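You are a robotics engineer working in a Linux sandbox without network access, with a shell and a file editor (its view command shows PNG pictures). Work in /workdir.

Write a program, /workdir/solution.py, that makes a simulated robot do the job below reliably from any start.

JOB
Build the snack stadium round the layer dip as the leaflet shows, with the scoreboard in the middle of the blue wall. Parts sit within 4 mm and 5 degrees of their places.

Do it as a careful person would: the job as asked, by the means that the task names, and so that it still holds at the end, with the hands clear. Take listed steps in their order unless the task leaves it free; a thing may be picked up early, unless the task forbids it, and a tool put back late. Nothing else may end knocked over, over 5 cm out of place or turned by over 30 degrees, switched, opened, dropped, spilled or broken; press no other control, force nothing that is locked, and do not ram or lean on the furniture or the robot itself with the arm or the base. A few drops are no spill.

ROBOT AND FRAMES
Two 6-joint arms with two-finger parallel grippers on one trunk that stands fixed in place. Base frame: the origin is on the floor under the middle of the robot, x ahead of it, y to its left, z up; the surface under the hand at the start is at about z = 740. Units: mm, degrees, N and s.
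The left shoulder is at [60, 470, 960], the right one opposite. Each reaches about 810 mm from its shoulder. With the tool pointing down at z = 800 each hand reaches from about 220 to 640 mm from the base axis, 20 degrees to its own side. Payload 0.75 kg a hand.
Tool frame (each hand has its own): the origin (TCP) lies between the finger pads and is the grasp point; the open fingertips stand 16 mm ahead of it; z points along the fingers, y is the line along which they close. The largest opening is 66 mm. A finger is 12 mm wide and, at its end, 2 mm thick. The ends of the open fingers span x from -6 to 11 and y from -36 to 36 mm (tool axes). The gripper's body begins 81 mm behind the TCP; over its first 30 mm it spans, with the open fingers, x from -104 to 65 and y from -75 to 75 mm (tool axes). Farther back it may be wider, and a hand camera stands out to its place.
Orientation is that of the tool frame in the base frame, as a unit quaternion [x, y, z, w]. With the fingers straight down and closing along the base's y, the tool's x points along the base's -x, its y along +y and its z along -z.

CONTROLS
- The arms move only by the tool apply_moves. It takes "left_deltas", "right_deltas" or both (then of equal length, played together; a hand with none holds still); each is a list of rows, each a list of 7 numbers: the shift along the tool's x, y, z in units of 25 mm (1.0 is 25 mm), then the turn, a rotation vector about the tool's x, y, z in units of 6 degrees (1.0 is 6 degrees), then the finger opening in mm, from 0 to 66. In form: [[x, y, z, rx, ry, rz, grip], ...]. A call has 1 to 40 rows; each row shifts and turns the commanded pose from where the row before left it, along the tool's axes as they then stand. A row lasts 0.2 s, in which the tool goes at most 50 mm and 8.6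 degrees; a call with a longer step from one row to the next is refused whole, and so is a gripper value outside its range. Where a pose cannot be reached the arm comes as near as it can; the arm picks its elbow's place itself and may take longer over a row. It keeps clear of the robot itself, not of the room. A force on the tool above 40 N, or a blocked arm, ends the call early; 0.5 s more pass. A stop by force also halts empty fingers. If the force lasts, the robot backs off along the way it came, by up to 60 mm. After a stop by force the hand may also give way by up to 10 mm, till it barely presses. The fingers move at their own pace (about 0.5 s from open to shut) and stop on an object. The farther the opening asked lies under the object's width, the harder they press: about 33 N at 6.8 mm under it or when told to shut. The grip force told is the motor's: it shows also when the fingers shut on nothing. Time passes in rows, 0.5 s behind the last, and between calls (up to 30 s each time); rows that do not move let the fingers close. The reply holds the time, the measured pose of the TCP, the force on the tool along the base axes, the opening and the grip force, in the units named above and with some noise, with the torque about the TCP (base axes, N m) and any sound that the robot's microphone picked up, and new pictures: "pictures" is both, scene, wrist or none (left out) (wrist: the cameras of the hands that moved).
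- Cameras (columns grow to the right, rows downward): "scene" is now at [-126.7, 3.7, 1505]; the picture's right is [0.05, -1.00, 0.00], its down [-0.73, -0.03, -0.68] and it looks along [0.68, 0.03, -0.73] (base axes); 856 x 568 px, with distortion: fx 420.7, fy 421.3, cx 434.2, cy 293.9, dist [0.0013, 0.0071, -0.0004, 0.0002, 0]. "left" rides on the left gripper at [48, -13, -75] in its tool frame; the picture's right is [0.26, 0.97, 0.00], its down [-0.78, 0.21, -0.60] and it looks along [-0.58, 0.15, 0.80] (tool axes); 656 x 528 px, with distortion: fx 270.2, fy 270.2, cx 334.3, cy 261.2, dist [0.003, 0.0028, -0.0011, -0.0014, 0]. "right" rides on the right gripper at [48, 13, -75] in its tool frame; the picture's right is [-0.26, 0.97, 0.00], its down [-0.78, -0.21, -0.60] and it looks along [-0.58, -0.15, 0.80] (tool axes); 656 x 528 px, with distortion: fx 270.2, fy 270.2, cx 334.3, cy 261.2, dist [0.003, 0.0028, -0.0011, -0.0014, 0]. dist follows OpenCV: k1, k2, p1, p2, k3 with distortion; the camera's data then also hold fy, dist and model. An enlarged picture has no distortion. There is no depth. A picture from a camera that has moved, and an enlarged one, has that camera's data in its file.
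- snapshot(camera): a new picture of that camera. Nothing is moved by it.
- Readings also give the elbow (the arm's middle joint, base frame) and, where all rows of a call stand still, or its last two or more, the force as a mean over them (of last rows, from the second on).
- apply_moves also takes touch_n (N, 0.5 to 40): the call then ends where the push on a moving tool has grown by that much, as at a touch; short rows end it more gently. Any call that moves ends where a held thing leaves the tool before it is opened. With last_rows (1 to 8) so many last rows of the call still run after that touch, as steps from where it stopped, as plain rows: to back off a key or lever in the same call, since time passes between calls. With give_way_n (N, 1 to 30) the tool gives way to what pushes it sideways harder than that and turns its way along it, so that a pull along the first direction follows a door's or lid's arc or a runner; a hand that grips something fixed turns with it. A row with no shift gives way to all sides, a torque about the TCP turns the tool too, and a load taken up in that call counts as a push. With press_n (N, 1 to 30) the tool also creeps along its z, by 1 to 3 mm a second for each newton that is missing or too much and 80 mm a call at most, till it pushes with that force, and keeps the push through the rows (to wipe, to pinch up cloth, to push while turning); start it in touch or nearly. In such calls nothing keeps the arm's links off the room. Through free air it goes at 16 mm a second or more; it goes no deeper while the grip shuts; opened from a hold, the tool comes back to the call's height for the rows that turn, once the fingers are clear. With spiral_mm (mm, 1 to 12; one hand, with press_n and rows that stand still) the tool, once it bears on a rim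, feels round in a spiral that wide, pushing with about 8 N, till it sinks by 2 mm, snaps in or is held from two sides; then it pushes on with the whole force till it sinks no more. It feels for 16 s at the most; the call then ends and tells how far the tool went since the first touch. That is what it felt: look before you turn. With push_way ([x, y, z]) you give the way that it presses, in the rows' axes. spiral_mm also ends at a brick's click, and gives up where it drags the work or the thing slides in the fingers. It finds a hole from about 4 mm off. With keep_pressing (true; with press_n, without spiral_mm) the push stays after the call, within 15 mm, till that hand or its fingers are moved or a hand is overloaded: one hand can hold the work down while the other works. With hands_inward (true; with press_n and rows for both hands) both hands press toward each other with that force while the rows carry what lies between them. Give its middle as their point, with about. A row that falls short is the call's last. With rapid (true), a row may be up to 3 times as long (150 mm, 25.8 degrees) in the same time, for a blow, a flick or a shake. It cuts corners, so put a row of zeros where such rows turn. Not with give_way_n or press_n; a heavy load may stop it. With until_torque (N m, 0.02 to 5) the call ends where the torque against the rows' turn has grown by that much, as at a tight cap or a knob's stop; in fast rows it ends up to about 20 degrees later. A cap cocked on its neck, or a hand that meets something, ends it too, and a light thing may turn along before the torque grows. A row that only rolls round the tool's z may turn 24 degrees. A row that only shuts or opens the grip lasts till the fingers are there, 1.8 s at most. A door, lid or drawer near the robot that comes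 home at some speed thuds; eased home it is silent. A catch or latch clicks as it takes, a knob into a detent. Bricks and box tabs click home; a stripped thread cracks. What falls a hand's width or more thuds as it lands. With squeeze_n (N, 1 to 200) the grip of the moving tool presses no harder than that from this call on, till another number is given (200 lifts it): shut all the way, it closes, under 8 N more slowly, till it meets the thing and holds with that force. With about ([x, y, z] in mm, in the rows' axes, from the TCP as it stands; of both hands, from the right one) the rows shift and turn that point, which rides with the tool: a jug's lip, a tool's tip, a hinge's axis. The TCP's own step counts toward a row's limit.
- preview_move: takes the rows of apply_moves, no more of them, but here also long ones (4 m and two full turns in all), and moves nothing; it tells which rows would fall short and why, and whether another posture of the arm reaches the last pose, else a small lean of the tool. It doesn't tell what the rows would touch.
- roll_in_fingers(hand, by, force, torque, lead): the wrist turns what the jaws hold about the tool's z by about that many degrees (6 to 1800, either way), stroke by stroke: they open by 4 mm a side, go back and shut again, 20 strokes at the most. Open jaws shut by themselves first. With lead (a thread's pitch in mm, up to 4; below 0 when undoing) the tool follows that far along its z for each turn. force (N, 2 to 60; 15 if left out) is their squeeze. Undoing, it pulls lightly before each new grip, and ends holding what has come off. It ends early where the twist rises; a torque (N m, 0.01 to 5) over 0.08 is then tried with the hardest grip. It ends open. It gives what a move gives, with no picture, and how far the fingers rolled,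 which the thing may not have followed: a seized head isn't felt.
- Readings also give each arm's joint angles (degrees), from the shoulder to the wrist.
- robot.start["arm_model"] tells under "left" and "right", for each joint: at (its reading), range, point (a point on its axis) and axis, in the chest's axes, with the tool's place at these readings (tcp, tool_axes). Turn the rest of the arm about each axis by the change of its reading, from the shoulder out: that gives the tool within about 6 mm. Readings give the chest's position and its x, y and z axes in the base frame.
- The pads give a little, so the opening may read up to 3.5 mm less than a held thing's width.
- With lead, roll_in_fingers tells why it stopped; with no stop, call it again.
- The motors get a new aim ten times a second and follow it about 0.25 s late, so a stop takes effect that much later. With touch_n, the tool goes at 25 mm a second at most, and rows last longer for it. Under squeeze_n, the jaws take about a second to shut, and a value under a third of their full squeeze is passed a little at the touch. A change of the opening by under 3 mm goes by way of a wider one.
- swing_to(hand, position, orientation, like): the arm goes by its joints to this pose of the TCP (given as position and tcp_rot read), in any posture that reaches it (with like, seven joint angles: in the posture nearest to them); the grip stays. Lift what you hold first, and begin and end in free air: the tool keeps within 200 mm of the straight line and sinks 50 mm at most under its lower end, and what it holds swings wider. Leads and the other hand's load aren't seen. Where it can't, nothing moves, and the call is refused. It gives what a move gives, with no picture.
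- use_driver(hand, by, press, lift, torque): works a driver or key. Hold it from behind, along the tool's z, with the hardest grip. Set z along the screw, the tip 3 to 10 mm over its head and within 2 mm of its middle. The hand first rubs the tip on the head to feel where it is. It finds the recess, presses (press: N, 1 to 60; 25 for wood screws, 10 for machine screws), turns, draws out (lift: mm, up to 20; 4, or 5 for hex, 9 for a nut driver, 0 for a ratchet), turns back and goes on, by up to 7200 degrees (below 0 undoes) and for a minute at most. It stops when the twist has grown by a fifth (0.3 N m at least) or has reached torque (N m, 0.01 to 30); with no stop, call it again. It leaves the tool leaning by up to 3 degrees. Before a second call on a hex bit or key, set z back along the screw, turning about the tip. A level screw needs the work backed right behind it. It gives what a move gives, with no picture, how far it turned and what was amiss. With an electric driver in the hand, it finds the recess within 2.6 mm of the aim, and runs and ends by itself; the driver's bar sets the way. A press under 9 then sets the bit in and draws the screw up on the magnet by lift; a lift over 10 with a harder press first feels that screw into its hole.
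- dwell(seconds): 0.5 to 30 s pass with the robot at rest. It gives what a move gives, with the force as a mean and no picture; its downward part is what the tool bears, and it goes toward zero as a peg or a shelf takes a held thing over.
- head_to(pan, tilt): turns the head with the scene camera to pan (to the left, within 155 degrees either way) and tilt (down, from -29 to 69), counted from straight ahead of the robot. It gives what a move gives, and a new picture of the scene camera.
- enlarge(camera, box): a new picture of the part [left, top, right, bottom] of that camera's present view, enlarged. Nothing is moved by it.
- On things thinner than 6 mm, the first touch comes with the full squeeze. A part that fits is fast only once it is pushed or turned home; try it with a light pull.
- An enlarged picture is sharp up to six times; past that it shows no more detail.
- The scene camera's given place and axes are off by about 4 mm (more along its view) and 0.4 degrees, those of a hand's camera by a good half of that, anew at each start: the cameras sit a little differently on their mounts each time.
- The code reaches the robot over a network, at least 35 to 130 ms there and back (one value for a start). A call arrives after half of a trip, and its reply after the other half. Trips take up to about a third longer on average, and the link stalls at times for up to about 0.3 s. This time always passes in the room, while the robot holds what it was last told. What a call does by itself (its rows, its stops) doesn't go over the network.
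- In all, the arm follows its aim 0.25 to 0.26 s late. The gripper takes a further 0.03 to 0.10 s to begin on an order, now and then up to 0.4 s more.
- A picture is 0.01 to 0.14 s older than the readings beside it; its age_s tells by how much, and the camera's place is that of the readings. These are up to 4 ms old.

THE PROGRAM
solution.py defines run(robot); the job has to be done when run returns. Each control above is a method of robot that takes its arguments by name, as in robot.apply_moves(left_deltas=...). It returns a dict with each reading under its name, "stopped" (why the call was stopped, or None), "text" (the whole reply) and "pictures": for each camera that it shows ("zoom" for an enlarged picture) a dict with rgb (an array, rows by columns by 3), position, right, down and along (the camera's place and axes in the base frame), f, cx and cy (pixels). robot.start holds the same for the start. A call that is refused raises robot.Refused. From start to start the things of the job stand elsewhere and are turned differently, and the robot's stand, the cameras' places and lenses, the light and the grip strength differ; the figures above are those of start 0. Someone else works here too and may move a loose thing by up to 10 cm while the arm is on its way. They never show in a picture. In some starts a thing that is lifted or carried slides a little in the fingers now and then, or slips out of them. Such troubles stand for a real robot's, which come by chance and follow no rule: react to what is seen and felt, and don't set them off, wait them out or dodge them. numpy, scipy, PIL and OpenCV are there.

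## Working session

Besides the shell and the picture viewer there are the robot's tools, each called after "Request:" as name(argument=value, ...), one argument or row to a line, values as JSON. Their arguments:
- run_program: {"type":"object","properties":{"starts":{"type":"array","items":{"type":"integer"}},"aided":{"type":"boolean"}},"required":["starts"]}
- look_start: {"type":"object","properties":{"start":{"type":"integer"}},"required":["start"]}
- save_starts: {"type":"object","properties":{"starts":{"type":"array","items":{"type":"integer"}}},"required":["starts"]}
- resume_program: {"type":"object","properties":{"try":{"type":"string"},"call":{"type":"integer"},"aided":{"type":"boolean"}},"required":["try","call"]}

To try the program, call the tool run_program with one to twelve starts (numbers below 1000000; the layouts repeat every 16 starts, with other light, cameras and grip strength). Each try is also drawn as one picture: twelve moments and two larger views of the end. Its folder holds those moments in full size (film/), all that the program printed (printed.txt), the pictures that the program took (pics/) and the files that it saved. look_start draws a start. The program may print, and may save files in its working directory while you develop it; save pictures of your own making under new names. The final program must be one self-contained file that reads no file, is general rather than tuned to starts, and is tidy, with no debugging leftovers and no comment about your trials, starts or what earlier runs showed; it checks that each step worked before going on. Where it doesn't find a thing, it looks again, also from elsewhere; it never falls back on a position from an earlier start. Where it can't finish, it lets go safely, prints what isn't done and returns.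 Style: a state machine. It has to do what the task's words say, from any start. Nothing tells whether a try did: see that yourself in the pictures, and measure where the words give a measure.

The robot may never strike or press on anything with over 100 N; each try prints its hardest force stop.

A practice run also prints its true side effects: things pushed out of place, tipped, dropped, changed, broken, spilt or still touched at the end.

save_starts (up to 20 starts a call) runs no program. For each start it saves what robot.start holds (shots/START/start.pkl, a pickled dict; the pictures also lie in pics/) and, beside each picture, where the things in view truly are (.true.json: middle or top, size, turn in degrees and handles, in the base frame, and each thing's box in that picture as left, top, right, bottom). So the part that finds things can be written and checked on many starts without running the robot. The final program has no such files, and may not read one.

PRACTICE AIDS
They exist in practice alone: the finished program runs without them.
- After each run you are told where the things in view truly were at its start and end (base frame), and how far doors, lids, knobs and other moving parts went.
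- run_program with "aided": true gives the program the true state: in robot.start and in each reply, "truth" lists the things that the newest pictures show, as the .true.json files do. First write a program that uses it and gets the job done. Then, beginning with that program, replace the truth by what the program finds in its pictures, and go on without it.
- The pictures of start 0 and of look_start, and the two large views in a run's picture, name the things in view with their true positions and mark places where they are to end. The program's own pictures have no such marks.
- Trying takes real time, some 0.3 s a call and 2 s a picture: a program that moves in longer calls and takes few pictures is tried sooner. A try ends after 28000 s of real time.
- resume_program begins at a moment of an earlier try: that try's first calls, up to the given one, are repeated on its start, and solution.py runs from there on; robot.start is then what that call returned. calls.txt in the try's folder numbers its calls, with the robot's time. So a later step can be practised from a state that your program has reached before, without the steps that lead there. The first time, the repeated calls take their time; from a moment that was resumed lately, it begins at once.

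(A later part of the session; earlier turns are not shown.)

```bash
cd /workdir; cat src/p4_kinematics.py src/p5_arm.py
```

```text
# ---------------------------------------------------------------------------
# The arms' kinematics
# ---------------------------------------------------------------------------

TOOL_AXES = np.array([[0.0, 0, 1], [0, 1, 0], [-1, 0, 0]])
JOINTS = [0, 1, 3, 4, 5, 6]


def turn_about(axis, angle):
    """Rotations about x, y or z for an angle or an array of angles."""
    one, two = (axis + 1) % 3, (axis + 2) % 3
    result = np.zeros(np.shape(angle) + (3, 3))
    result[..., axis, axis] = 1
    result[..., one, one] = result[..., two, two] = np.cos(angle)
    result[..., two, one] = np.sin(angle)
    result[..., one, two] = -np.sin(angle)
    return result


class Linkage:
    """Waist, shoulder, elbow, forearm roll, wrist pitch and twist, in radians."""

    def __init__(self, start, hand):
        model = start["arm_model"][hand]
        chest = pose(start["chest position"], np.array(start["chest axes"]).T)
        points = carry(chest, model["point"])
        self.shoulder, elbow, wrist = points[1], points[3], points[5]
        self.home = chest @ pose(model["tcp"], Rotation.from_matrix(np.array(model["tool_axes"]).T).as_matrix())
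        self.upper = np.linalg.norm(elbow - self.shoulder)
        self.fore = np.linalg.norm(wrist - elbow)
        self.hand = np.linalg.norm(self.home[:3, 3] - wrist)
        side = np.sign(model["axis"][0][2])
        self.sign = np.array([side, 1, 1, side, 1, side])
        self.kink = np.arcsin((elbow - self.shoulder)[2] / self.upper) + model["at"][1] * DEG
        self.limits = np.sort(np.array(model["range"])[JOINTS] * self.sign[:, None]) * DEG

    def angles(self, reading):
        return np.array(reading)[JOINTS] * self.sign * DEG

    def links(self, q):
        """The tool's pose, and a point on each joint's axis with that axis."""
        waist = turn_about(2, q[0])
        upper = waist @ turn_about(1, q[1] - self.kink)
        fore = waist @ turn_about(1, q[1] + q[2] - np.pi / 2)
        rolled = fore @ turn_about(0, q[3])
        pitched = rolled @ turn_about(1, q[4])
        elbow = self.shoulder + self.upper * upper[:, 0]
        wrist = elbow + self.fore * fore[:, 0]
        tool = pose(wrist + self.hand * pitched[:, 0], pitched @ turn_about(0, q[5]) @ TOOL_AXES)
        points = np.array([self.shoulder, self.shoulder, elbow, wrist, wrist, wrist])
        return tool, points, np.array([Z, waist[:, 1], waist[:, 1], fore[:, 0], rolled[:, 1], pitched[:, 0]])

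    def forward(self, q):
        return self.links(q)[0]

    def jacobian(self, q, at=None):
        tool, points, axes = self.links(q)
        return np.vstack([np.cross(axes, (tool[:3, 3] if at is None else at) - points).T, axes.T])

    def solve(self, tool):
        """Joint angles for a pose or an array of poses; NaN where the arm is too short."""
        reach = tool[..., :3, 3] - self.hand * tool[..., :3, 2] - self.shoulder
        out, up = np.hypot(reach[..., 0], reach[..., 1]), reach[..., 2]
        span = np.hypot(out, up)
        cosine = (self.upper ** 2 + span ** 2 - self.fore ** 2) / (2 * self.upper * span)
        rise = np.arctan2(up, out) + np.arccos(np.where(np.abs(cosine) < 1, cosine, np.nan))
        dip = np.arctan2(self.upper * np.sin(rise) - up, out - self.upper * np.cos(rise))
        waist = np.arctan2(reach[..., 1], reach[..., 0])
        fore = turn_about(2, waist) @ turn_about(1, dip)
        rest = np.swapaxes(fore, -1, -2) @ tool[..., :3, :3] @ TOOL_AXES.T
        return np.stack([waist, self.kink - rise, dip + np.pi / 2 - self.kink + rise,
                         np.arctan2(rest[..., 1, 0], -rest[..., 2, 0]),
                         np.arccos(np.clip(rest[..., 0, 0], -1, 1)),
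                         np.arctan2(rest[..., 0, 1], rest[..., 0, 2])], -1)

    def read(self, reply, hand):
        """The joint angles that best agree with all of a reply's rounded readings."""
        tool = pose(reply[hand + "_position"], Rotation.from_quat(reply[hand + "_tcp_rot"]).as_matrix())
        return self.refined(self.angles(reply[hand + "_joint angles"]), 0.04 * DEG, tool)

    def refined(self, q, doubt, tool):
        """Angles near these that agree with a reading of the tool's pose."""
        weight = np.r_[np.full(3, 1 / 0.1), np.full(3, 1 / (0.05 * DEG))]
        rows = np.vstack([self.jacobian(q) * weight[:, None], np.eye(6) / doubt])
        miss = np.r_[twist_between(self.forward(q), tool) * weight, np.zeros(6)]
        return q + np.linalg.lstsq(rows, miss, rcond=None)[0]


def tool_turn(heading, tilt=0.0):
    """Fingers down, closing across the heading, and swung towards the heading by the tilt."""
    return turn_about(2, np.multiply(heading, DEG)) @ turn_about(1, np.multiply(tilt, -DEG)) @ np.diag([-1.0, 1, -1])


def row_between(a, b, grip):
    step = inverse(a) @ b
    return [*(step[:3, 3] / 25).tolist(), *(rotation_vector(step) / DEG / 6).tolist(), float(grip)]


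# ---------------------------------------------------------------------------
# An arm: its calibration, its friction and its moves
# ---------------------------------------------------------------------------

# Expected sizes of the joints' offsets, their sag for each N m, the camera's slip on its mount,
# the shift and tilt of the arm's stand, and the errors in the two long links.
ERROR_SIZES = np.r_[np.array([1, 1, 1.5, 2, 2, 3]) * DEG, np.array([0, 0.1, 0.2, 0.4, 0.4, 0]) * DEG,
                    np.full(3, 1.5), np.full(3, 0.25 * DEG), (7.0, 7.0, 4.0), np.array([0.6, 0.6, 0]) * DEG,
                    np.full(2, 1.5)]
ROW_LIMIT = (49.0, 8.4)
FINEST_STEP = np.array([0.015, 0.015, 0.02, 0.04, 0.04, 0.08]) * DEG

# For each joint: its friction, and its sag for each N m of the arm's own weight and of a load.
FRICTION = np.array([0.15, 0.21, 0.33, 0.15, 0.15, 0.17]) * DEG
OWN_SAG = np.array([0, 0.155, 0.09, 0.7, 0.8, 0]) * DEG
LOAD_SAG = np.array([0, 0.4, 0.4, 2.7, 3.0, 0]) * DEG

# A dying oscillation, its size for each joint, and how widely the joint's rest after it scatters.
SHAKE = (-1, -1, 0.7, 0.7, -0.4, 0.2, 0, 0)
SHAKE_SIZE = np.array([0.4, 0, 0.6, 0.9, 0.9, 0.9]) * DEG
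SCATTER = np.array([0.10, 0, 0.20, 0.11, 0.11, 0.16]) * DEG
SHOULDER = 1


class Setback(Exception):
    """A step did not work out."""


class Arm:
    def __init__(self, robot, hand):
        self.robot, self.hand = robot, hand
        self.side = 1 if hand == "left" else -1
        self.linkage = Linkage(robot.start, hand)
        first = Picture(robot.start["pictures"][hand])
        self.white = first.white
        self.mount = inverse(self.linkage.home) @ first.told
        self.assume(np.zeros(len(ERROR_SIZES)))
        self.grip = 66.0
        self.load, self.emptied = 0.0, False
        self.note(robot.start)
        self.aim, self.synced = self.q.copy(), False
        self.parked = pose((330, 640 * self.side, 1100), tool_turn(0))
        self.learned, self.way = np.zeros((2, 6)), np.zeros(6)

    def note(self, reply):
        self.reply = reply
        self.q = self.linkage.read(reply, self.hand)
        self.width = reply[self.hand + "_gripper_width"]
        self.emptied |= "left the tool" in (reply.get("stopped") or "")

    def note_camera(self, told):
        """The joints may have crept on since the last reading."""
        self.q = self.linkage.refined(self.q, 0.2 * DEG, told @ inverse(self.mount))

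    def torques(self, q, load):
        """The pull of gravity on each joint, in N m."""
        tool, points, axes = self.linkage.links(q)
        masses = ((0.4 * points[1] + 0.6 * points[2], 0.8, 2), (0.5 * (points[2] + points[3]), 0.85, 3),
                  (points[3] + 80 * tool[:3, 2], 0.85, 6), (tool[:3, 3], load, 6))
        result = np.zeros(6)
        for place, mass, count in masses:
            lever = place - points[:count]
            result[:count] += (lever[:, 0] * axes[:count, 1] - lever[:, 1] * axes[:count, 0]) * mass * 9.81e-3
        return result

    def assume(self, errors):
        self.errors = errors
        self.eye = nudged(self.mount, errors[12:18])
        shoulder = pose(self.linkage.shoulder)
        self.stand = nudged(shoulder, errors[18:24]) @ inverse(shoulder)
        self.model = copy.copy(self.linkage)
        self.model.upper += errors[24]
        self.model.fore += errors[25]

    @property
    def calibrated(self):
        return self.errors.any()

    def bend(self, q):
        return self.errors[:6] + self.errors[6:12] * self.torques(q, self.load)

    def pose_at(self, q):
        """Where the tool truly is when the motors read q."""
        return self.stand @ self.model.forward(q + self.bend(q))

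    def angles_for(self, tool):
        q = self.model.solve(inverse(self.stand) @ tool)
        return q - self.bend(q - self.errors[:6])

    def reach(self, tool):
        """The angles for a pose, drawn in a little if it lies just out of reach; NaN if it lies farther out."""
        inward = unit(self.linkage.shoulder - carry(tool, -self.linkage.hand * Z))
        for distance in np.arange(0, 20, 0.5):
            q = self.angles_for(shifted(tool, inward * distance))
            if self.crook(q) > 8:
                return q
        return np.full(6, np.nan)

    def crook(self, q):
        """How far the elbow is from straight, in degrees."""
        return (q[..., 2] + self.linkage.kink) / DEG - 90

    @property
    def world(self):
        return self.pose_at(self.q)

    def link_solids(self, q):
        """The forearm and the upper arm, each as a box and its pose."""
        _, joints, axes = self.model.links(q + self.errors[:6])
        solids = []
        for a, b, half in ((joints[3], joints[2], 34), (joints[2], joints[1], 70)):
            along = unit(b - a)
            frame = pose(a, np.column_stack([np.cross(axes[1], along), axes[1], along]))
            solids.append((box(half, 45, (-25, np.linalg.norm(b - a) + 30))[None], self.stand @ frame))
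        return solids

    def solids(self):
        return [(hand_boxes(self.width, self.side), self.world), *self.link_solids(self.q)]

    def finger_pieces(self):
        return [carry(self.world, piece) for piece in finger_pieces(self.width)]

    def pieces(self):
        """Convex pieces of the fingers, the hand and the two long links, in the world."""
        solids = [(body_boxes(self.side), self.world), *self.link_solids(self.q)]
        return self.finger_pieces() + [carry(place, corners_of(block)) for boxes, place in solids for block in boxes]

    def strain(self, tools, fine=False):
        """How awkward poses are for the arm: 0 for easy ones, infinite for those it cannot take.

        Fine work needs a well bent elbow."""
        q = self.model.solve(inverse(self.stand) @ tools) - self.errors[:6]
        crook, q = self.crook(q), q / DEG
        wrist = tools[..., :2, 3] - self.linkage.hand * tools[..., :2, 2] - self.linkage.shoulder[:2]
        needs = np.array([(45 - crook) / 28, (35 - q[..., 4]) / 23, (q[..., 4] - 108) / 14, (np.abs(q[..., 3]) - 80) / 55,
                          (np.abs(q[..., 5]) - 145) / 24, (230 - np.linalg.norm(wrist, axis=-1)) / 70,
                          (np.abs(q[..., 1] + 17) - 76) / 10])
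        cost = 4 * (np.maximum(needs, 0) ** 3).sum(0) + fine * (np.maximum(30 - crook, 0) / 4) ** 2
        return np.where((needs < 1).all(0), cost, np.inf)

    def eased(self, tool, most=200.0):
        """The pose drawn in, or pushed out, as far as the arm needs."""
        if self.strain(tool) < 2.5:
            return tool
        inward = unit((self.linkage.shoulder - tool[:3, 3]) * (1, 1, 0))
        steps = np.linspace(-most, most, 81)
        options = shifted(tool, np.outer(steps, inward))
        return options[np.argmin(np.clip(self.strain(options), 2.5, 1e3) + np.abs(steps) / 10)]

    def calibrate(self, views):
        """Fit the arm's errors to views: (angles, the camera's pose as seen, its covariance)."""
        slack = np.diag(np.r_[np.full(3, 0.15), np.full(3, 0.04 * DEG)] ** 2)
        weights = [np.linalg.inv(np.linalg.cholesky(0.1 * covariance + slack)) for _, _, covariance in views]

        def misses(values):
            self.assume(values * ERROR_SIZES)
            return np.concatenate([weight @ twist_between(self.pose_at(q) @ self.eye, camera)
                                   for (q, camera, _), weight in zip(views, weights)] + [values])

        values = least_squares(misses, np.zeros(len(ERROR_SIZES)), max_nfev=8).x
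        return np.linalg.norm(misses(values)[:6 * len(views)].reshape(-1, 6), axis=1)

    def band(self, q):
        """How far the aim must lie below and above each joint for it to move."""
        own, pull = self.torques(q, 0), self.torques(q, self.load)
        half = FRICTION + 0.07 * DEG * np.abs(pull) * (np.arange(6) == SHOULDER)
        middle = -own * OWN_SAG - (pull - own) * LOAD_SAG
        return np.array([middle - half, middle + half]) + self.learned

    def sync(self, q):
        """Swing to these angles, which also makes the robot's aim known."""
        tool = self.linkage.forward(q)
        like = np.insert(q * self.linkage.sign / DEG, 2, 0.0)
        self.note(self.robot.swing_to(hand=self.hand, position=tool[:3, 3].tolist(), like=like.tolist(),
                                      orientation=Rotation.from_matrix(tool[:3, :3]).as_quat().tolist()))
        self.aim, self.synced, self.way = q.copy(), True, np.zeros(6)

    def refresh(self):
        """Tell the robot the aim anew, for its own sum of the rows creeps away from it."""
        self.sync(self.aim)

    def rows(self, aims):
        rows, last = [], self.aim
        for aim in aims:
            count = 1
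            while True:
                tools = [self.linkage.forward(q) for q in np.linspace(last, aim, count + 1)]
                if all((np.array(gap_between(a, b)) < ROW_LIMIT).all() for a, b in zip(tools, tools[1:])):
                    break
                count += 1
            rows += [row_between(a, b, self.grip) for a, b in zip(tools, tools[1:])]
            last = aim
        return rows

    def send(self, aims):
        """Play aims for the joints; after an early stop the robot's aim is only roughly known."""
        rows = self.rows(aims)
        while rows:
            part, rows = rows[:40], rows[40:]
            self.note(self.robot.apply_moves(**{self.hand + "_deltas": part}, pictures="none"))
            if self.reply["stopped"]:
                self.aim, self.synced = self.q.copy(), False
                raise Setback(f"the {self.hand} arm stopped: {self.reply['stopped']}")
        self.aim = aims[-1].copy()

        self.grip = opening
        self.send([self.aim] * 2)

    def relax(self):
        """Stop pressing, without moving."""
        band = self.band(self.q)
        self.send([self.q + np.clip(self.aim - self.q, *(band + band.mean(0)) / 2)])
        self.way = np.zeros(6)

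    def follow(self, path, learn=True):
        """Go through joint angles, with the aim leading each joint by its friction."""
        last, lead, run, aims = self.q, self.aim - self.q, np.zeros(6), []
        for q in path:
            low, high = self.band(q)
            step = (q - last) * (np.abs(q - last) > FINEST_STEP)
            last, run = last + step, np.where(run * step < 0, step, run + step)
            lead = np.where(run > 0, high, np.where(run < 0, low, lead))
            aims.append(last + lead)
        self.send(aims)
        self.way = np.where(run == 0, self.way, np.sign(run))
        if learn:
            short = np.clip(last - self.q, -0.7 * DEG, 0.7 * DEG) * (np.abs(run) > 0.5 * DEG)
            self.learn(np.where([run < 0, run > 0], 0.6, 0.3) * short)

    def learn(self, change):
        self.learned = np.clip(self.learned + change, -1.2 * DEG, 1.2 * DEG)

    def shake(self, change):
        """Turn some joints by less than their friction allows, and leave none on the verge of slipping."""
        moved, target = change != 0, self.q + change
        rest = np.where(moved, target + self.band(target).mean(0), self.aim - 0.7 * FRICTION * self.way)
        self.send([rest + moved * SHAKE_SIZE * swing for swing in SHAKE])
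        self.way = np.zeros(6)
        self.learn(0.5 * moved * (target - self.q))

    def nodded(self, q, point, rise):
        """The angles after the shoulder alone has raised a point in the hand."""
        return q + np.eye(6)[SHOULDER] * rise / self.linkage.jacobian(q, point)[2, SHOULDER]

    def nod(self, point, rise, learn=True):
        self.follow([self.nodded(self.q, point, rise * share) for share in (0.5, 1)], learn)

    def paced(self, corners, speed=1.0):
        """Rows along a line through joint angles that start and end gently."""
        corners = np.array([self.q, *corners])
        if not np.isfinite(corners).all():
            raise Setback(f"the {self.hand} arm cannot reach that far")
        fine = np.concatenate([np.linspace(a, b, 8, endpoint=False) for a, b in zip(corners, corners[1:])]
                              + [corners[-1:]])
        tools = [self.linkage.forward(q) for q in fine]
        steps = [(np.array(gap_between(a, b)) / ROW_LIMIT).max() / 0.85 for a, b in zip(tools, tools[1:])]
        run = np.r_[0, np.cumsum(steps)] + 1e-9 * np.arange(len(fine))
        marks = [run[-1]]
        while marks[-1] > 0:
            marks.append(marks[-1] - min(speed, 0.03 + 1.2 * (run[-1] - marks[-1]), 0.25 + 0.5 * marks[-1]))
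        return np.column_stack([np.interp(marks[-2::-1] + marks[:1], run, joint) for joint in fine.T])

    def swing(self, corners, speed=1.0, learn=True):
        self.follow(self.paced(corners, speed), learn)

    def line(self, *tools, speed=0.3, learn=True):
        """Go through poses in straight lines."""
        path = []
        for start, end in zip((self.world, *tools), tools):
            twist = twist_between(start, end)
            count = int(np.linalg.norm(twist[:3]) / 15) + 1
            path += [self.reach(nudged(start, twist * k / count)) for k in range(1, count + 1)]
        self.swing(path, speed, learn)

    def settle(self, tool, tolerance, tries=3):
        """Correct in free air till the tool is within a tolerance, in mm and degrees."""
        for _ in range(tries):
            if max(gap_between(self.world, tool)) > tolerance:
                self.line(tool, speed=0.2)
```

```bash
cd /workdir; cat runs/024_start31/printed.txt | cut -c1-300; tail -40 runs/024_start31/calls.txt | cut -c1-260
```

```text
level 0.3  [41.3 49.4] [22.3, 20.9, -3.0]
level 0.7 stopped in row 9 ( [48.4 39.4] [-17.2, -16.9, -9.3]
level 1.2 stopped in row 5 ( [58.7 31.9] [-19.8, -18.7, -5.1]
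level 2.0  [57.5 40.5] [23.3, 21.4, -6.9]
level 3.5  [57.5 42.3] [20.4, 20.1, -3.9]
sink 0.3  [57.  44.2] [7.7, 6.3, 20.2]
sink 0.7  [54.9 46.6] [19.2, 19.3, -4.2]
sink 1.2  [55.2 47.1] [19.8, 17.7, -3.0]
sink 2.0  [54.6 48. ] [17.8, 16.8, -1.4]
sink 3.5  [54.4 48.3] [18.0, 17.0, -0.4]
swing in stopped (right han [57.3 40.3] [-17.4, -15.1, -3.9]
swing out stopped (right han [57.5 37.6] [1.3, 1.6, -0.7]
256 428.5 s apply_moves
257 428.7 s snapshot
258 428.8 s enlarge
259 437.9 s apply_moves
260 439.3 s apply_moves
261 440.2 s swing_to
262 440.3 s snapshot
263 440.5 s enlarge
264 449.2 s apply_moves
265 450.0 s swing_to
266 454.7 s apply_moves
267 456.9 s apply_moves
268 458.1 s swing_to
269 462.7 s apply_moves
270 464.3 s apply_moves
271 465.4 s swing_to
272 470.0 s apply_moves
273 472.1 s apply_moves
274 473.2 s swing_to
275 477.8 s apply_moves
276 479.2 s apply_moves
277 480.4 s swing_to
278 485.1 s apply_moves
279 493.7 s apply_moves
280 495.0 s swing_to
281 499.6 s apply_moves
282 504.3 s apply_moves
283 505.4 s swing_to
284 510.0 s apply_moves
285 513.1 s apply_moves
286 514.2 s swing_to
287 518.9 s apply_moves
288 520.9 s apply_moves
289 522.0 s swing_to
290 526.7 s apply_moves
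291 528.1 s apply_moves
292 529.3 s swing_to
293 533.9 s apply_moves
294 535.0 s swing_to
295 536.2 s swing_to
```

```bash
cd /workdir; cat src/p5b_kit.py src/p7_motion.py src/p7b_planner.py
```

```text
# ---------------------------------------------------------------------------
# The kit: kinds of parts, how to hold them, and the seats that the leaflet shows
# ---------------------------------------------------------------------------

SEATED_RANGE = np.r_[1.5, 1.5, 2.0, np.array([1.2, 1.2, 3.0]) * DEG]


@dataclass(eq=False)
class Grasp:
    """The tool's pose on a part, and how poorly it holds the part and guides it into a seat.

    A pinch is a skew grasp that should turn a standing part till it is held by the squared one.
    A part that is held by a rod may spin about it by some degrees."""
    tool: np.ndarray
    width: float
    holding: float
    guiding: float
    squared: object = None
    spin: float = 0.0

    def allowed(self, place):
        """The nearest pose of the part in the hand that flat pads allow."""
        nominal, (x, _, z) = inverse(self.tool), carry(place, self.tool[:3, 3])
        pitch = np.arctan2(place[0, 2], place[2, 2]) - np.arctan2(nominal[0, 2], nominal[2, 2])
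        flat = pose((x, 0, z), rotation(Y * pitch)) @ nominal
        rod = pose(self.tool[:3, 3])
        return flat @ rod @ upright(yaw=yaw_of(inverse(flat) @ place) * bool(self.spin)) @ inverse(rod)


@dataclass(eq=False)
class Kind:
    name: str
    shape: Shape
    period: float
    count: int = 1
    grasps: list = field(default_factory=list)
    pinches: list = field(default_factory=list)
    tugs: list = field(default_factory=list)
    foot: float = 0.0
    first_yaw: float = 0.0
    mass: float = 0.03
    level: bool = False
    loose: bool = True
    lying: list = field(default_factory=list)
    beside: list = field(default_factory=list)

    def guesses(self, finder, area=TABLE_AREA):
        return finder.guesses(self.shape, upright(z=self.foot, yaw=self.first_yaw), self.period, 4 + 2 * self.count, area)

    def add_grasps(self, spots, headings, tilts, width, best_tilt=25.0, spin=0.0):
        """Spots are a point, its cost for holding and its cost for guiding."""
        own = Solids([(self.shape.solid, np.eye(4))])
        for (point, holding, guiding), heading, tilt in itertools.product(spots, headings, tilts):
            tool = pose(point, tool_turn(heading, tilt))
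            if own.gap(finger_boxes(width + 3), tool)[0] > 1 and own.gap(body_boxes(), tool)[0] > 5:
                blind = max(0.0, best_tilt - 10 - tilt) / 10
                self.grasps.append(Grasp(tool, width, holding + (tilt / 70) ** 2,
                                         guiding + blind + ((tilt - best_tilt) / 35) ** 2, spin=spin))
        return self

    def skewed(self, tool, cost, squared):
        """A list of the skew grasp that is centred on what lies between the fingers; empty if that is too wide."""
        body = np.stack(np.meshgrid(*(np.linspace(low, high, 15) for low, high in self.shape.bounds.T)), -1).reshape(-1, 3)
        between = finger_boxes(0)[:len(FINGER_CUTS) - 1] + [(-2, -99, 0), (2, 99, 2)]
        points = carry(inverse(tool), body)
        across = points[inside(between, points), 1]
        grasp = Grasp(tool @ pose(Y * (across.min() + across.max()) / 2), 4 * np.ceil(np.ptp(across) / 4), cost, 0, squared)
        return [grasp] * bool(grasp.width <= WIDEST - 14)

    def add_pinches(self, spots, skews, width):
        """Pinches with the fingertips, for parts that stand too far off to be grasped squarely.

        Spots are a point for the fingertips and the heading of a square grasp."""
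        for (point, heading), skew, tilt, spin in itertools.product(spots, skews, range(15, 70, 10), (0, 180)):
            square, tool = (pose(point, tool_turn(heading + turn, tilt)) @ upright(z=-14, yaw=spin) for turn in (0, skew))
            self.pinches += self.skewed(tool, 3 + (skew / 20) ** 2, Grasp(square, width, 2, 2))
        return self

    def add_tugs(self, points, width):
        """Grasps that lean across the part; they reach farther, but only serve to drag it."""
        for point, heading, tilt, lean in itertools.product(points, (0, 180), (-20, 0, 20), range(-20, 21, 5)):
            square, tool = (pose(point, turn_about(0, turn * DEG) @ tool_turn(heading, tilt)) for turn in (0, lean))
            self.tugs += self.skewed(tool, (lean / 10) ** 2 + (point[0] / 30) ** 2, Grasp(square, width, 0, 0))
        return self


@dataclass(eq=False)
class Seat:
    """A place on the base or on other seats' parts, with the depth of its socket and the play along x and y.

    The top of the socket may be a funnel that is wider than the rest. The slack is how far off along x the part may end."""
    name: str
    kind: Kind
    place: np.ndarray
    depth: float
    play: tuple
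    hosts: tuple = ()
    funnel: float = 0.0
    slack: float = 4.0
    part: object = None

    @property
    def rim(self):
        return self.depth - self.funnel

    def restrain(self):
        """Keep what is believed about the seated part within what its socket allows."""
        part, period = self.part, self.kind.period
        true = self.place @ upright(yaw=period * round(yaw_of(inverse(self.place) @ part.place) / period))
        part.place = nudged(true, np.clip(twist_between(true, part.place), -SEATED_RANGE, SEATED_RANGE))

    def goal(self, base):
        """Where the part belongs, given how the base and the hosts stand."""
        goal = base.world @ self.place
        if not self.hosts or any(host.part is None for host in self.hosts):
            return goal
        level = self.place[2, 3] + self.rim
        tops = [carry(inverse(goal) @ host.part.world, Z * (level - host.place[2, 3])) for host in self.hosts]
        x, y, _ = np.mean(tops, 0)
        if len(tops) == 2:
            dx, dy, _ = tops[1] - tops[0]
            return goal @ upright(x, y, 0, np.arctan(dy / dx) / DEG)
        if self.funnel:
            return goal @ upright(x, y)
        return goal @ upright(0, y, 0, wrapped(yaw_of(inverse(goal) @ self.hosts[0].part.world), 180))


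def make_kinds():
    flat, tilts, steep = (0, 180), range(-40, 61, 10), range(-60, 81, 10)
    kinds = [Kind("base", base_shape(), 180, loose=False).add_grasps(
        [((x, -125, 31), 0, 0) for x in (-60, 0, 60)], flat, tilts, 34)]
    kinds.append(Kind("leaflet", leaflet_shape(), 70, first_yaw=-125, loose=False))
    kinds.append(Kind("holder", holder_shape(), 180, loose=False).add_grasps(
        [((x, 0, 25), 0, 0) for x in (-125, -50, 32, 90, 125)], flat, tilts, 32))
    kinds.append(Kind("dip dish", dish_shape(), 180, mass=0.3, level=True).add_grasps(
        [((s * 72.5, 0, 57), 0, 0) for s in (-1, 1)], (90, 270), tilts, 5, 10))
    for colour, half, filling in (("red", 95, None), ("blue", 95, None), ("black", 50, "green"), ("white", 50, "orange")):
        spots = [((x, 0, z), (x / 35) ** 2 + cost, 0) for x in np.arange(-60, 61, 15) if abs(x) < half - 18
                 for z, cost in ((33, 0), (39, 0.7), (43, 2))]
        kinds.append(Kind(colour + " tray", tray_shape(colour, half, filling), 180, mass=half / 800, level=True)
                     .add_grasps(spots, flat, tilts, 46, 10).add_tugs([(x, 0, 42) for x in (-25, 0, 25)], 46))
    kinds.append(Kind("corner post", post_shape(), 90, 4).add_grasps(
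        [((0, 0, 36), 0, 0.3), ((0, 0, 46), 0, 0), ((0, 0, 60), 0.2, 0.8), ((0, 0, 74), 0.4, 2)], range(0, 360, 90), steep, 26)
        .add_pinches([(carry(upright(yaw=turn), (8, 0, 70)), turn) for turn in range(0, 360, 90)], range(-40, 41, 10), 26))
    kinds.append(Kind("goal post", goal_shape(), 180, 2, foot=5)
                 .add_grasps([((0, 0, 72), 0, 0), ((0, 0, 52), 0.8, 0.3)], (90, 270), steep, 8, spin=3)
                 .add_grasps([((0, s * 25, 82), 0.8, 2) for s in (-1, 1)], (90, 270), steep, 6)
                 .add_grasps([((0, s * 28.2, 107), 2, np.inf) for s in (-1, 1)], (90, 270), steep, 6, spin=5))
    kinds.append(Kind("pennant", pennant_shape(), 360, 2, foot=4)
                 .add_grasps([((0, 0, 34), 0.3, 5), ((0, 0, 46), 0, 0.3), ((0, 0, 55), 0, 0)],
                             range(0, 360, 30), range(-40, 111, 10), 5, spin=4)
                 .add_grasps([((0, 0, 86), 0, 2)], flat, steep, 5, spin=3))
    for colour, half, count in (("white", 112, 2), ("blue", 155, 1), ("red", 155, 1)):
        spots = [((x, 0, z), (x / 75) ** 2 + cost, (x / 45) ** 2) for x in np.arange(-120, 121, 20) if abs(x) < half - 20
                 for z, cost in ((50, 0), (58, 1))]
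        kinds.append(Kind(colour + " wall", wall_shape(colour, half), 180, count, foot=6, mass=half / 2000)
                     .add_grasps(spots, flat, tilts, 6, 10))
    kinds.append(Kind("scoreboard", board_shape(), 180).add_grasps(
        [((x, 0, z), (x / 35) ** 2 + cost, (x / 35) ** 2) for x in range(-42, 43, 14) for z, cost in ((36, 0), (47, 0.5))],
        flat, range(-40, 76, 5), 18)
        .add_pinches([((-s * 23, 0, 38), 90 - 90 * s) for s in (-1, 1)], range(-60, 61, 10), 18))
    kinds = {kind.name: kind for kind in kinds}
    for name, sockets in (("goal post", (-98, -2)), ("pennant", (65, 115))):
        kinds[name].beside = [("holder", upright(yaw=turn) @ upright(x, 0, kinds[name].foot, -90))
                              for x in sockets for turn in (0, 180)]
    for colour in ("white", "blue", "red"):
        kinds[colour + " wall"].beside = [("wall", upright(y=y)) for y in (-72, -36, 36, 72)]
    return kinds


def make_seats(kinds):
    """The seats in the leaflet's order; the base's x points to the right and its y away."""
    def seat(name, kind, x, y, z=FLOOR, yaw=0.0, depth=BASE_TOP - FLOOR, play=(1.3, 1.3), hosts=(), funnel=0.0):
        return Seat(name, kinds[kind], upright(x, y, z, yaw), depth, play, hosts, funnel)

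    sides, ends = {-1: "left", 1: "right"}, {1: "far", -1: "near"}
    seats = [seat("dip dish", "dip dish", 0, 0),
             seat("blue tray", "blue tray", 0, SIDE_TRAY_AT), seat("red tray", "red tray", 0, -SIDE_TRAY_AT),
             seat("white tray", "white tray", -END_TRAY_AT, 0, yaw=90),
             seat("black tray", "black tray", END_TRAY_AT, 0, yaw=90)]
    seats += [seat(f"{side} goal post", "goal post", s * GOAL_AT, 0, play=(0.7, 0.7)) for s, side in sides.items()]
    posts = {(s, t): seat(f"{ends[t]} {sides[s]} corner post", "corner post", s * POST_AT[0], t * POST_AT[1], play=(0.7, 0.7))
             for s, t in ((-1, 1), (1, 1), (1, -1), (-1, -1))}
    slot = dict(z=BASE_TOP, depth=FLOOR + 84 - BASE_TOP, play=(0.9, 1.8), funnel=5.0)
    walls = [seat(f"{colour} wall", f"{colour} wall", 0, t * POST_AT[1], hosts=(posts[-1, t], posts[1, t]), **slot)
             for t, colour in ((1, "blue"), (-1, "red"))]
    walls += [seat(f"{side} white wall", "white wall", s * POST_AT[0], 0, yaw=90, hosts=(posts[s, -1], posts[s, 1]), **slot)
              for s, side in sides.items()]
    board = seat("scoreboard", "scoreboard", 0, POST_AT[1], BASE_TOP + 64.5 - 14, depth=14, play=(1.8, 1.0), hosts=(walls[0],))
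    board.slack = 2.3
    pennants = [seat(f"{side} pennant", "pennant", s * POST_AT[0], POST_AT[1], FLOOR + 79 - 20, 90 + 90 * s, 25, (0.5, 0.5),
                     (posts[s, 1],), 5.0) for s, side in sides.items()]
    return [*seats, *posts.values(), *walls, board, *pennants]


# ---------------------------------------------------------------------------
# Travel: clear paths through free air
# ---------------------------------------------------------------------------

TRAVEL_GAP = 14.0


class Pilot:
    """Takes an arm, and what it holds, up over all parts and down to a pose."""

    def __init__(self, world, arm):
        self.arm, self.cargo, self.headroom = arm, world.cargo(arm), world.headroom
        self.bodies = [(hand_boxes(max(arm.grip, arm.width), arm.side), np.eye(4))]
        if self.cargo:
            self.bodies.append((self.cargo.shape.solid, self.cargo.place))
        self.things = Solids(world.things([self.cargo]) + world.other(arm).solids())
        self.room = Solids(world.room())

    def lowest(self, tool):
        return min(lowest(boxes, tool @ place) for boxes, place in self.bodies)

    def levelled(self, tool):
        if not (self.cargo and self.cargo.kind.level):
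            return tool
        up = (tool @ self.cargo.place)[:3, 2]
        return nudged(tool, np.r_[0, 0, 0, unit(np.cross(up, Z)) * np.arccos(np.clip(up[2], -1, 1))])

    def climb(self, tool):
        """Joint angles from a pose up to the headroom, drawn in on the way as far as there is room."""
        arm, rise = self.arm, max(0.0, self.headroom - self.lowest(tool))
        heights = np.linspace(0, rise, int(np.ceil(rise / 15)) + 1)
        free = next((h for h in heights if self.gap(arm.reach(shifted(tool, Z * h))[None]) > 0), 0)
        paths = [np.array([arm.reach(arm.eased(shifted(tool, Z * h), slope * max(h - free, 0))) for h in heights])
                 for slope in (0.6, 0.3, 0)]
        return max(paths, key=lambda path: min(self.gap(path[len(path) > 1:]), 3))

    def cruise(self, tools):
        """Joint angles from pose to pose, kept level and above the headroom."""
        corners = np.array([self.arm.angles_for(tool) for tool in tools])
        if not np.isfinite(corners).all():
            return corners
        path = [corners[0]]
        for a, b in zip(corners, corners[1:]):
            for q in np.linspace(a, b, int(np.abs(b - a).max() / (3 * DEG)) + 2)[1:]:
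                tool = self.levelled(self.arm.pose_at(q))
                rise = max(0.0, self.headroom - self.lowest(tool))
                plain = rise < 0.1 and not (self.cargo and self.cargo.kind.level)
                path.append(q if plain else self.arm.angles_for(self.arm.eased(shifted(tool, Z * rise))))

    def gap(self, path):
        """The least gap along a path; minus infinity if the arm cannot follow it."""
        if not np.isfinite(path).all() or np.abs(np.diff(path, axis=0)).max(initial=0) > 30 * DEG:
            return -np.inf
        tools = np.array([self.arm.pose_at(q) for q in path])
        boxes, places = zip(*(self.arm.link_solids(q)[0] for q in path))
        return min(self.things.gap(boxes[0], np.array(places)).min(),
                   *(solids.gap(boxes, tools @ place).min() for solids in (self.things, self.room) for boxes, place in self.bodies))

    def detours(self, tool):
        return [[], [self.arm.eased(shifted(tool, Z * 90))], [self.arm.eased(shifted(tool, -80 * tool[:3, 2]))]]

    def way_down(self, tool):
        path = self.climb(tool)[::-1]
        if self.gap(path) < 0:
            raise Setback(f"the way down is not clear for the {self.arm.hand} arm")
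        return path

    def way_up(self):
        """From where the arm is; by the shoulder alone if it is too far stretched to rise straight."""
        arm, path = self.arm, self.climb(self.arm.world)
        if np.isfinite(path).all():
            return path
        return np.array([arm.nodded(arm.q, arm.world[:3, 3], 15.0 * step) for step in range(len(path))])

    def path_to(self, tool):
        rising, sinking = self.way_up(), self.way_down(tool)
        up, down = self.arm.pose_at(rising[-1]), self.arm.pose_at(sinking[0])
        hub = self.arm.eased(self.levelled(pose((400, 380 * self.arm.side, 1080), tool_turn(-20 * self.arm.side, 25))))
        wanted = min(TRAVEL_GAP, self.gap(rising[-1:]) - 1, self.gap(sinking[:1]) - 1)
        best_gap, best = -np.inf, None
        for middle, first, last in itertools.product(([], [hub]), self.detours(up), self.detours(down)):
            path = self.cruise([up, *first, *middle, *last, down])
            gap = self.gap(path)
            if gap > best_gap:
                best_gap, best = gap, path
            if gap >= wanted:
                break
        if best_gap < min(4.0, wanted):
            raise Setback(f"no clear path for the {self.arm.hand} arm")
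        return [*rising[1:], *best[1:], *sinking]

    def rise(self):
        self.arm.swing(self.way_up(), 0.3)

    def over(self, tool):
        return self.arm.pose_at(self.way_down(tool)[0])

    def sink(self, tool):
        self.arm.swing(self.way_down(tool), 0.3)

    def go(self, tool):
        self.arm.swing(self.path_to(tool), 0.7 if self.cargo else 1.0)


# ---------------------------------------------------------------------------
# Planning: which hand takes a part, by which grasp, and where the other takes it over
# ---------------------------------------------------------------------------

LEAST_GAP = 0.3
PLAYS = (8.0, 5.0, 3.0, 2.0)
WAY_OUT = np.array([0.0, 12, 26, 45, 70])
LIFT = 12.0
HANDOVER_COST = 10.0
GOOD_ENOUGH = 0.7
HANDOVER_SPOTS = np.array([(x, y, 0.0) for x in (350, 430) for y in (-90, 0, 90)])
LEVEL_TURNS = turn_about(2, np.arange(0, 360, 10) * DEG)
ANY_TURNS = np.array([turn_about(2, yaw * DEG) @ turn_about(1, lean * DEG) @ turn_about(2, spin)
                      for lean, count in ((0, 1), (25, 6), (50, 8), (75, 12), (100, 12), (125, 8))
                      for spin in np.arange(count) * 2 * np.pi / count for yaw in range(0, 360, 20)])


def closeness(gap):
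    """The cost of passing things at this gap."""
    return np.where(gap < LEAST_GAP, np.inf, (np.maximum(8 - gap, 0) / 3) ** 2 + 6 * np.maximum(1.5 - gap, 0))


@dataclass
class Move:
    """A hand takes or leaves a part at a pose, with this opening, coming or going along this way."""
    cost: float = np.inf
    arm: Arm = None
    grasp: Grasp = None
    place: np.ndarray = None
    opening: float = WIDEST
    way: np.ndarray = None

    @property
    def tool(self):
        return self.place @ self.grasp.tool

    def backed(self, distance):
        return shifted(self.tool, self.way * distance)

    def resembles(self, arm, grasp):
        return arm is self.arm and max(gap_between(grasp.tool, self.grasp.tool)) < 12

    @property
    def swept(self):
        return [(hand_boxes(self.opening, self.arm.side), self.backed(distance)) for distance in WAY_OUT]


def cheapest(moves):
    return min(moves, key=lambda move: move.cost, default=Move())


def rate_moves(arm, shape, grasps, place, obstacles, rise, fine=False):
    """For each grasp, the best move at a pose of the part, which also has to rise from there."""
    moves = [Move() for _ in grasps]
    tools = place @ np.array([grasp.tool for grasp in grasps])
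    effort = np.maximum(arm.strain(tools, fine), arm.strain(shifted_each(tools, Z * rise)))
    effort[lowest(body_boxes(arm.side), tools) < TABLE + 25] = np.inf
    others, everything = Solids(obstacles), Solids([*obstacles, (shape.solid, place)])
    widths = [(grasp.width, (grasp.squared or grasp).width) for grasp in grasps]
    for width, last in set(widths):
        live = np.flatnonzero(np.isfinite(effort) & [pair == (width, last) for pair in widths])
        shut = hand_boxes(last, arm.side)
        live = live[others.gap(shut, tools[live]) >= LEAST_GAP]
        rising = least_gap(others, shut, tools[live], Z, np.linspace(0, rise, 4))
        for play, ways in itertools.product(PLAYS, (np.tile(Z, (len(live), 1)), -tools[live, :3, 2])):
            opening = min(width + 2 * play, WIDEST)
            gaps = np.minimum(rising, least_gap(everything, hand_boxes(opening, arm.side), tools[live], ways, WAY_OUT))
            costs = closeness(gaps) + np.maximum(effort[live], arm.strain(shifted_each(tools[live], ways * 45)))
            for index, cost, way in zip(live, costs, ways):
                if cost < moves[index].cost:
                    moves[index] = Move(cost, arm, grasps[index], place, opening, way)
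    return moves


def shifted_each(tools, shifts):
    result = tools.copy()
    result[:, :3, 3] += shifts
    return result


def least_gap(solids, boxes, tools, ways, distances):
    return np.min([solids.gap(boxes, shifted_each(tools, ways * distance)) for distance in distances], axis=0)


class Planner:
    """The cheapest ways into one seat, for a part or for any of its kind."""

    def __init__(self, world, seat, obstacles, part=None):
        self.world, self.seat, self.kind, self.obstacles = world, seat, seat.kind, obstacles
        self.part = part or Part(self.kind)
        self.aftermath = 0.0
        self.puts = {arm: self.rate_puts(arm, self.kind.grasps) for arm in world.arms}
        self.holding = {arm: np.array([self.part.holding(arm, grasp) for grasp in self.kind.grasps]) for arm in world.arms}
        self.finish = {arm: np.array([move.cost for move in self.puts[arm]]) for arm in world.arms}

    def rate_puts(self, arm, grasps):
        goal = self.seat.goal(self.world.base)
        options = [rate_moves(arm, self.kind.shape, grasps, goal @ upright(yaw=yaw), self.obstacles, self.seat.depth + LIFT, True)
                   for yaw in range(0, 360, self.kind.period)]
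        return [replace(move, cost=move.cost + self.part.guiding(arm, grasp))
                for grasp, move in zip(grasps, map(cheapest, zip(*options)))]

    def least_costs(self, arm, passes):
        """For each grasp, a lower bound on the cost from holding the part to having it seated."""
        onward = HANDOVER_COST + self.least_costs(self.world.other(arm), passes - 1).min() if passes else np.inf
        return self.holding[arm] + np.minimum(self.finish[arm], onward)

    @property
    def least_cost(self):
        return min(self.least_costs(arm, 0).min() for arm in self.world.arms)

    def take(self, passes, limit=np.inf):
        """The best way to pick the part up, with the cost of all that follows."""
        part, options = self.part, []
        for arm in self.world.arms:
            moves = rate_moves(arm, part.shape, self.kind.grasps, part.world, self.obstacles, part.rise)
            options += [(move.cost + bound, move, put)
                        for move, bound, put in zip(moves, self.least_costs(arm, passes), self.puts[arm]) if move.arm]
        best = Move()
        for bound, move, put in sorted(options, key=lambda option: option[0])[:80]:
            limit = min(limit, best.cost - GOOD_ENOUGH)
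            if bound >= limit:
                break
            spent = move.cost + part.holding(move.arm, move.grasp)
            rest = self.onward(move.arm, move.grasp, put, passes, limit - spent)
            best = cheapest([best, replace(move, cost=spent + rest.cost)])
        return best

    def onward(self, giver, held, put, passes, limit=np.inf):
        """From a hold: to put the part in its seat, or the other hand's move to take it over."""
        if not passes:
            return put
        best, taker = put, self.world.other(giver)
        bounds = HANDOVER_COST + self.least_costs(taker, passes - 1)
        live = np.flatnonzero(bounds < min(best.cost, limit))
        crowding = self.crowding(giver, held, taker, [self.kind.grasps[index] for index in live])
        for bound, index, crowded in sorted(zip(bounds[live] + crowding, live, crowding))[:30 // passes ** 2]:
            if bound >= min(best.cost, limit):
                break
            move = self.meeting(giver, held, taker, self.kind.grasps[index])
            spent = HANDOVER_COST + crowded + move.cost + self.holding[taker][index]
            if spent < min(best.cost, limit):
                rest = self.onward(taker, move.grasp, self.puts[taker][index], passes - 1, min(best.cost, limit) - spent)
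                best = cheapest([best, replace(move, cost=spent + rest.cost)])
        return best

    def crowding(self, giver, held, taker, grasps):
        """The cost of both hands being on the part, while one comes and the other goes."""
        if not grasps:
            return np.zeros(0)
        tools = np.array([grasp.tool for grasp in grasps])
        staying = Solids([(hand_boxes(held.width, giver.side), held.tool)])
        coming = least_gap(staying, hand_boxes(max(grasp.width for grasp in grasps) + 2 * PLAYS[0], taker.side),
                           tools, -tools[:, :3, 2], WAY_OUT)
        going = Solids([(hand_boxes(held.width + 2 * PLAYS[0], giver.side), held.tool @ pose(-Z * way)) for way in WAY_OUT])
        return closeness(np.minimum(coming, going.gap(hand_boxes(min(grasp.width for grasp in grasps), taker.side), tools)) - 2)

    def meeting(self, giver, held, taker, grasp):
        """The best pose of the part in the air between the two hands."""
        turns = LEVEL_TURNS if self.kind.level else ANY_TURNS
        turns = turns[(turns @ (grasp.tool - held.tool)[:3, 2])[:, 1] * giver.side > 0.6]
        places = np.tile(np.eye(4), (len(turns), len(HANDOVER_SPOTS), 1, 1))
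        places[..., :3, :3] = turns[:, None]
        places[..., :3, 3] = HANDOVER_SPOTS - (turns @ (held.tool + grasp.tool)[:3, 3] / 2)[:, None]
        places = places.reshape(-1, 4, 4)
        if not len(places):
            return Move()
        hand = hand_boxes(WIDEST)
        places[:, 2, 3] += self.world.headroom + 3 - np.min(
            [lowest(hand, places @ held.tool), lowest(hand, places @ grasp.tool), lowest(self.kind.shape.solid, places)], axis=0)
        costs = giver.strain(places @ held.tool) + (1 - places[:, 2, 2]) + np.maximum(
            taker.strain(places @ grasp.tool), taker.strain(places @ grasp.tool @ pose(-Z * WAY_OUT[-1])))
        costs += np.maximum(giver.strain(places @ held.tool @ pose(-Z * WAY_OUT[-1])) - 1, 0)
        place = places[np.argmin(costs)]
        return Move(costs.min(), taker, grasp, place, min(grasp.width + 2 * PLAYS[0], WIDEST), -(place @ grasp.tool)[:3, 2])
```

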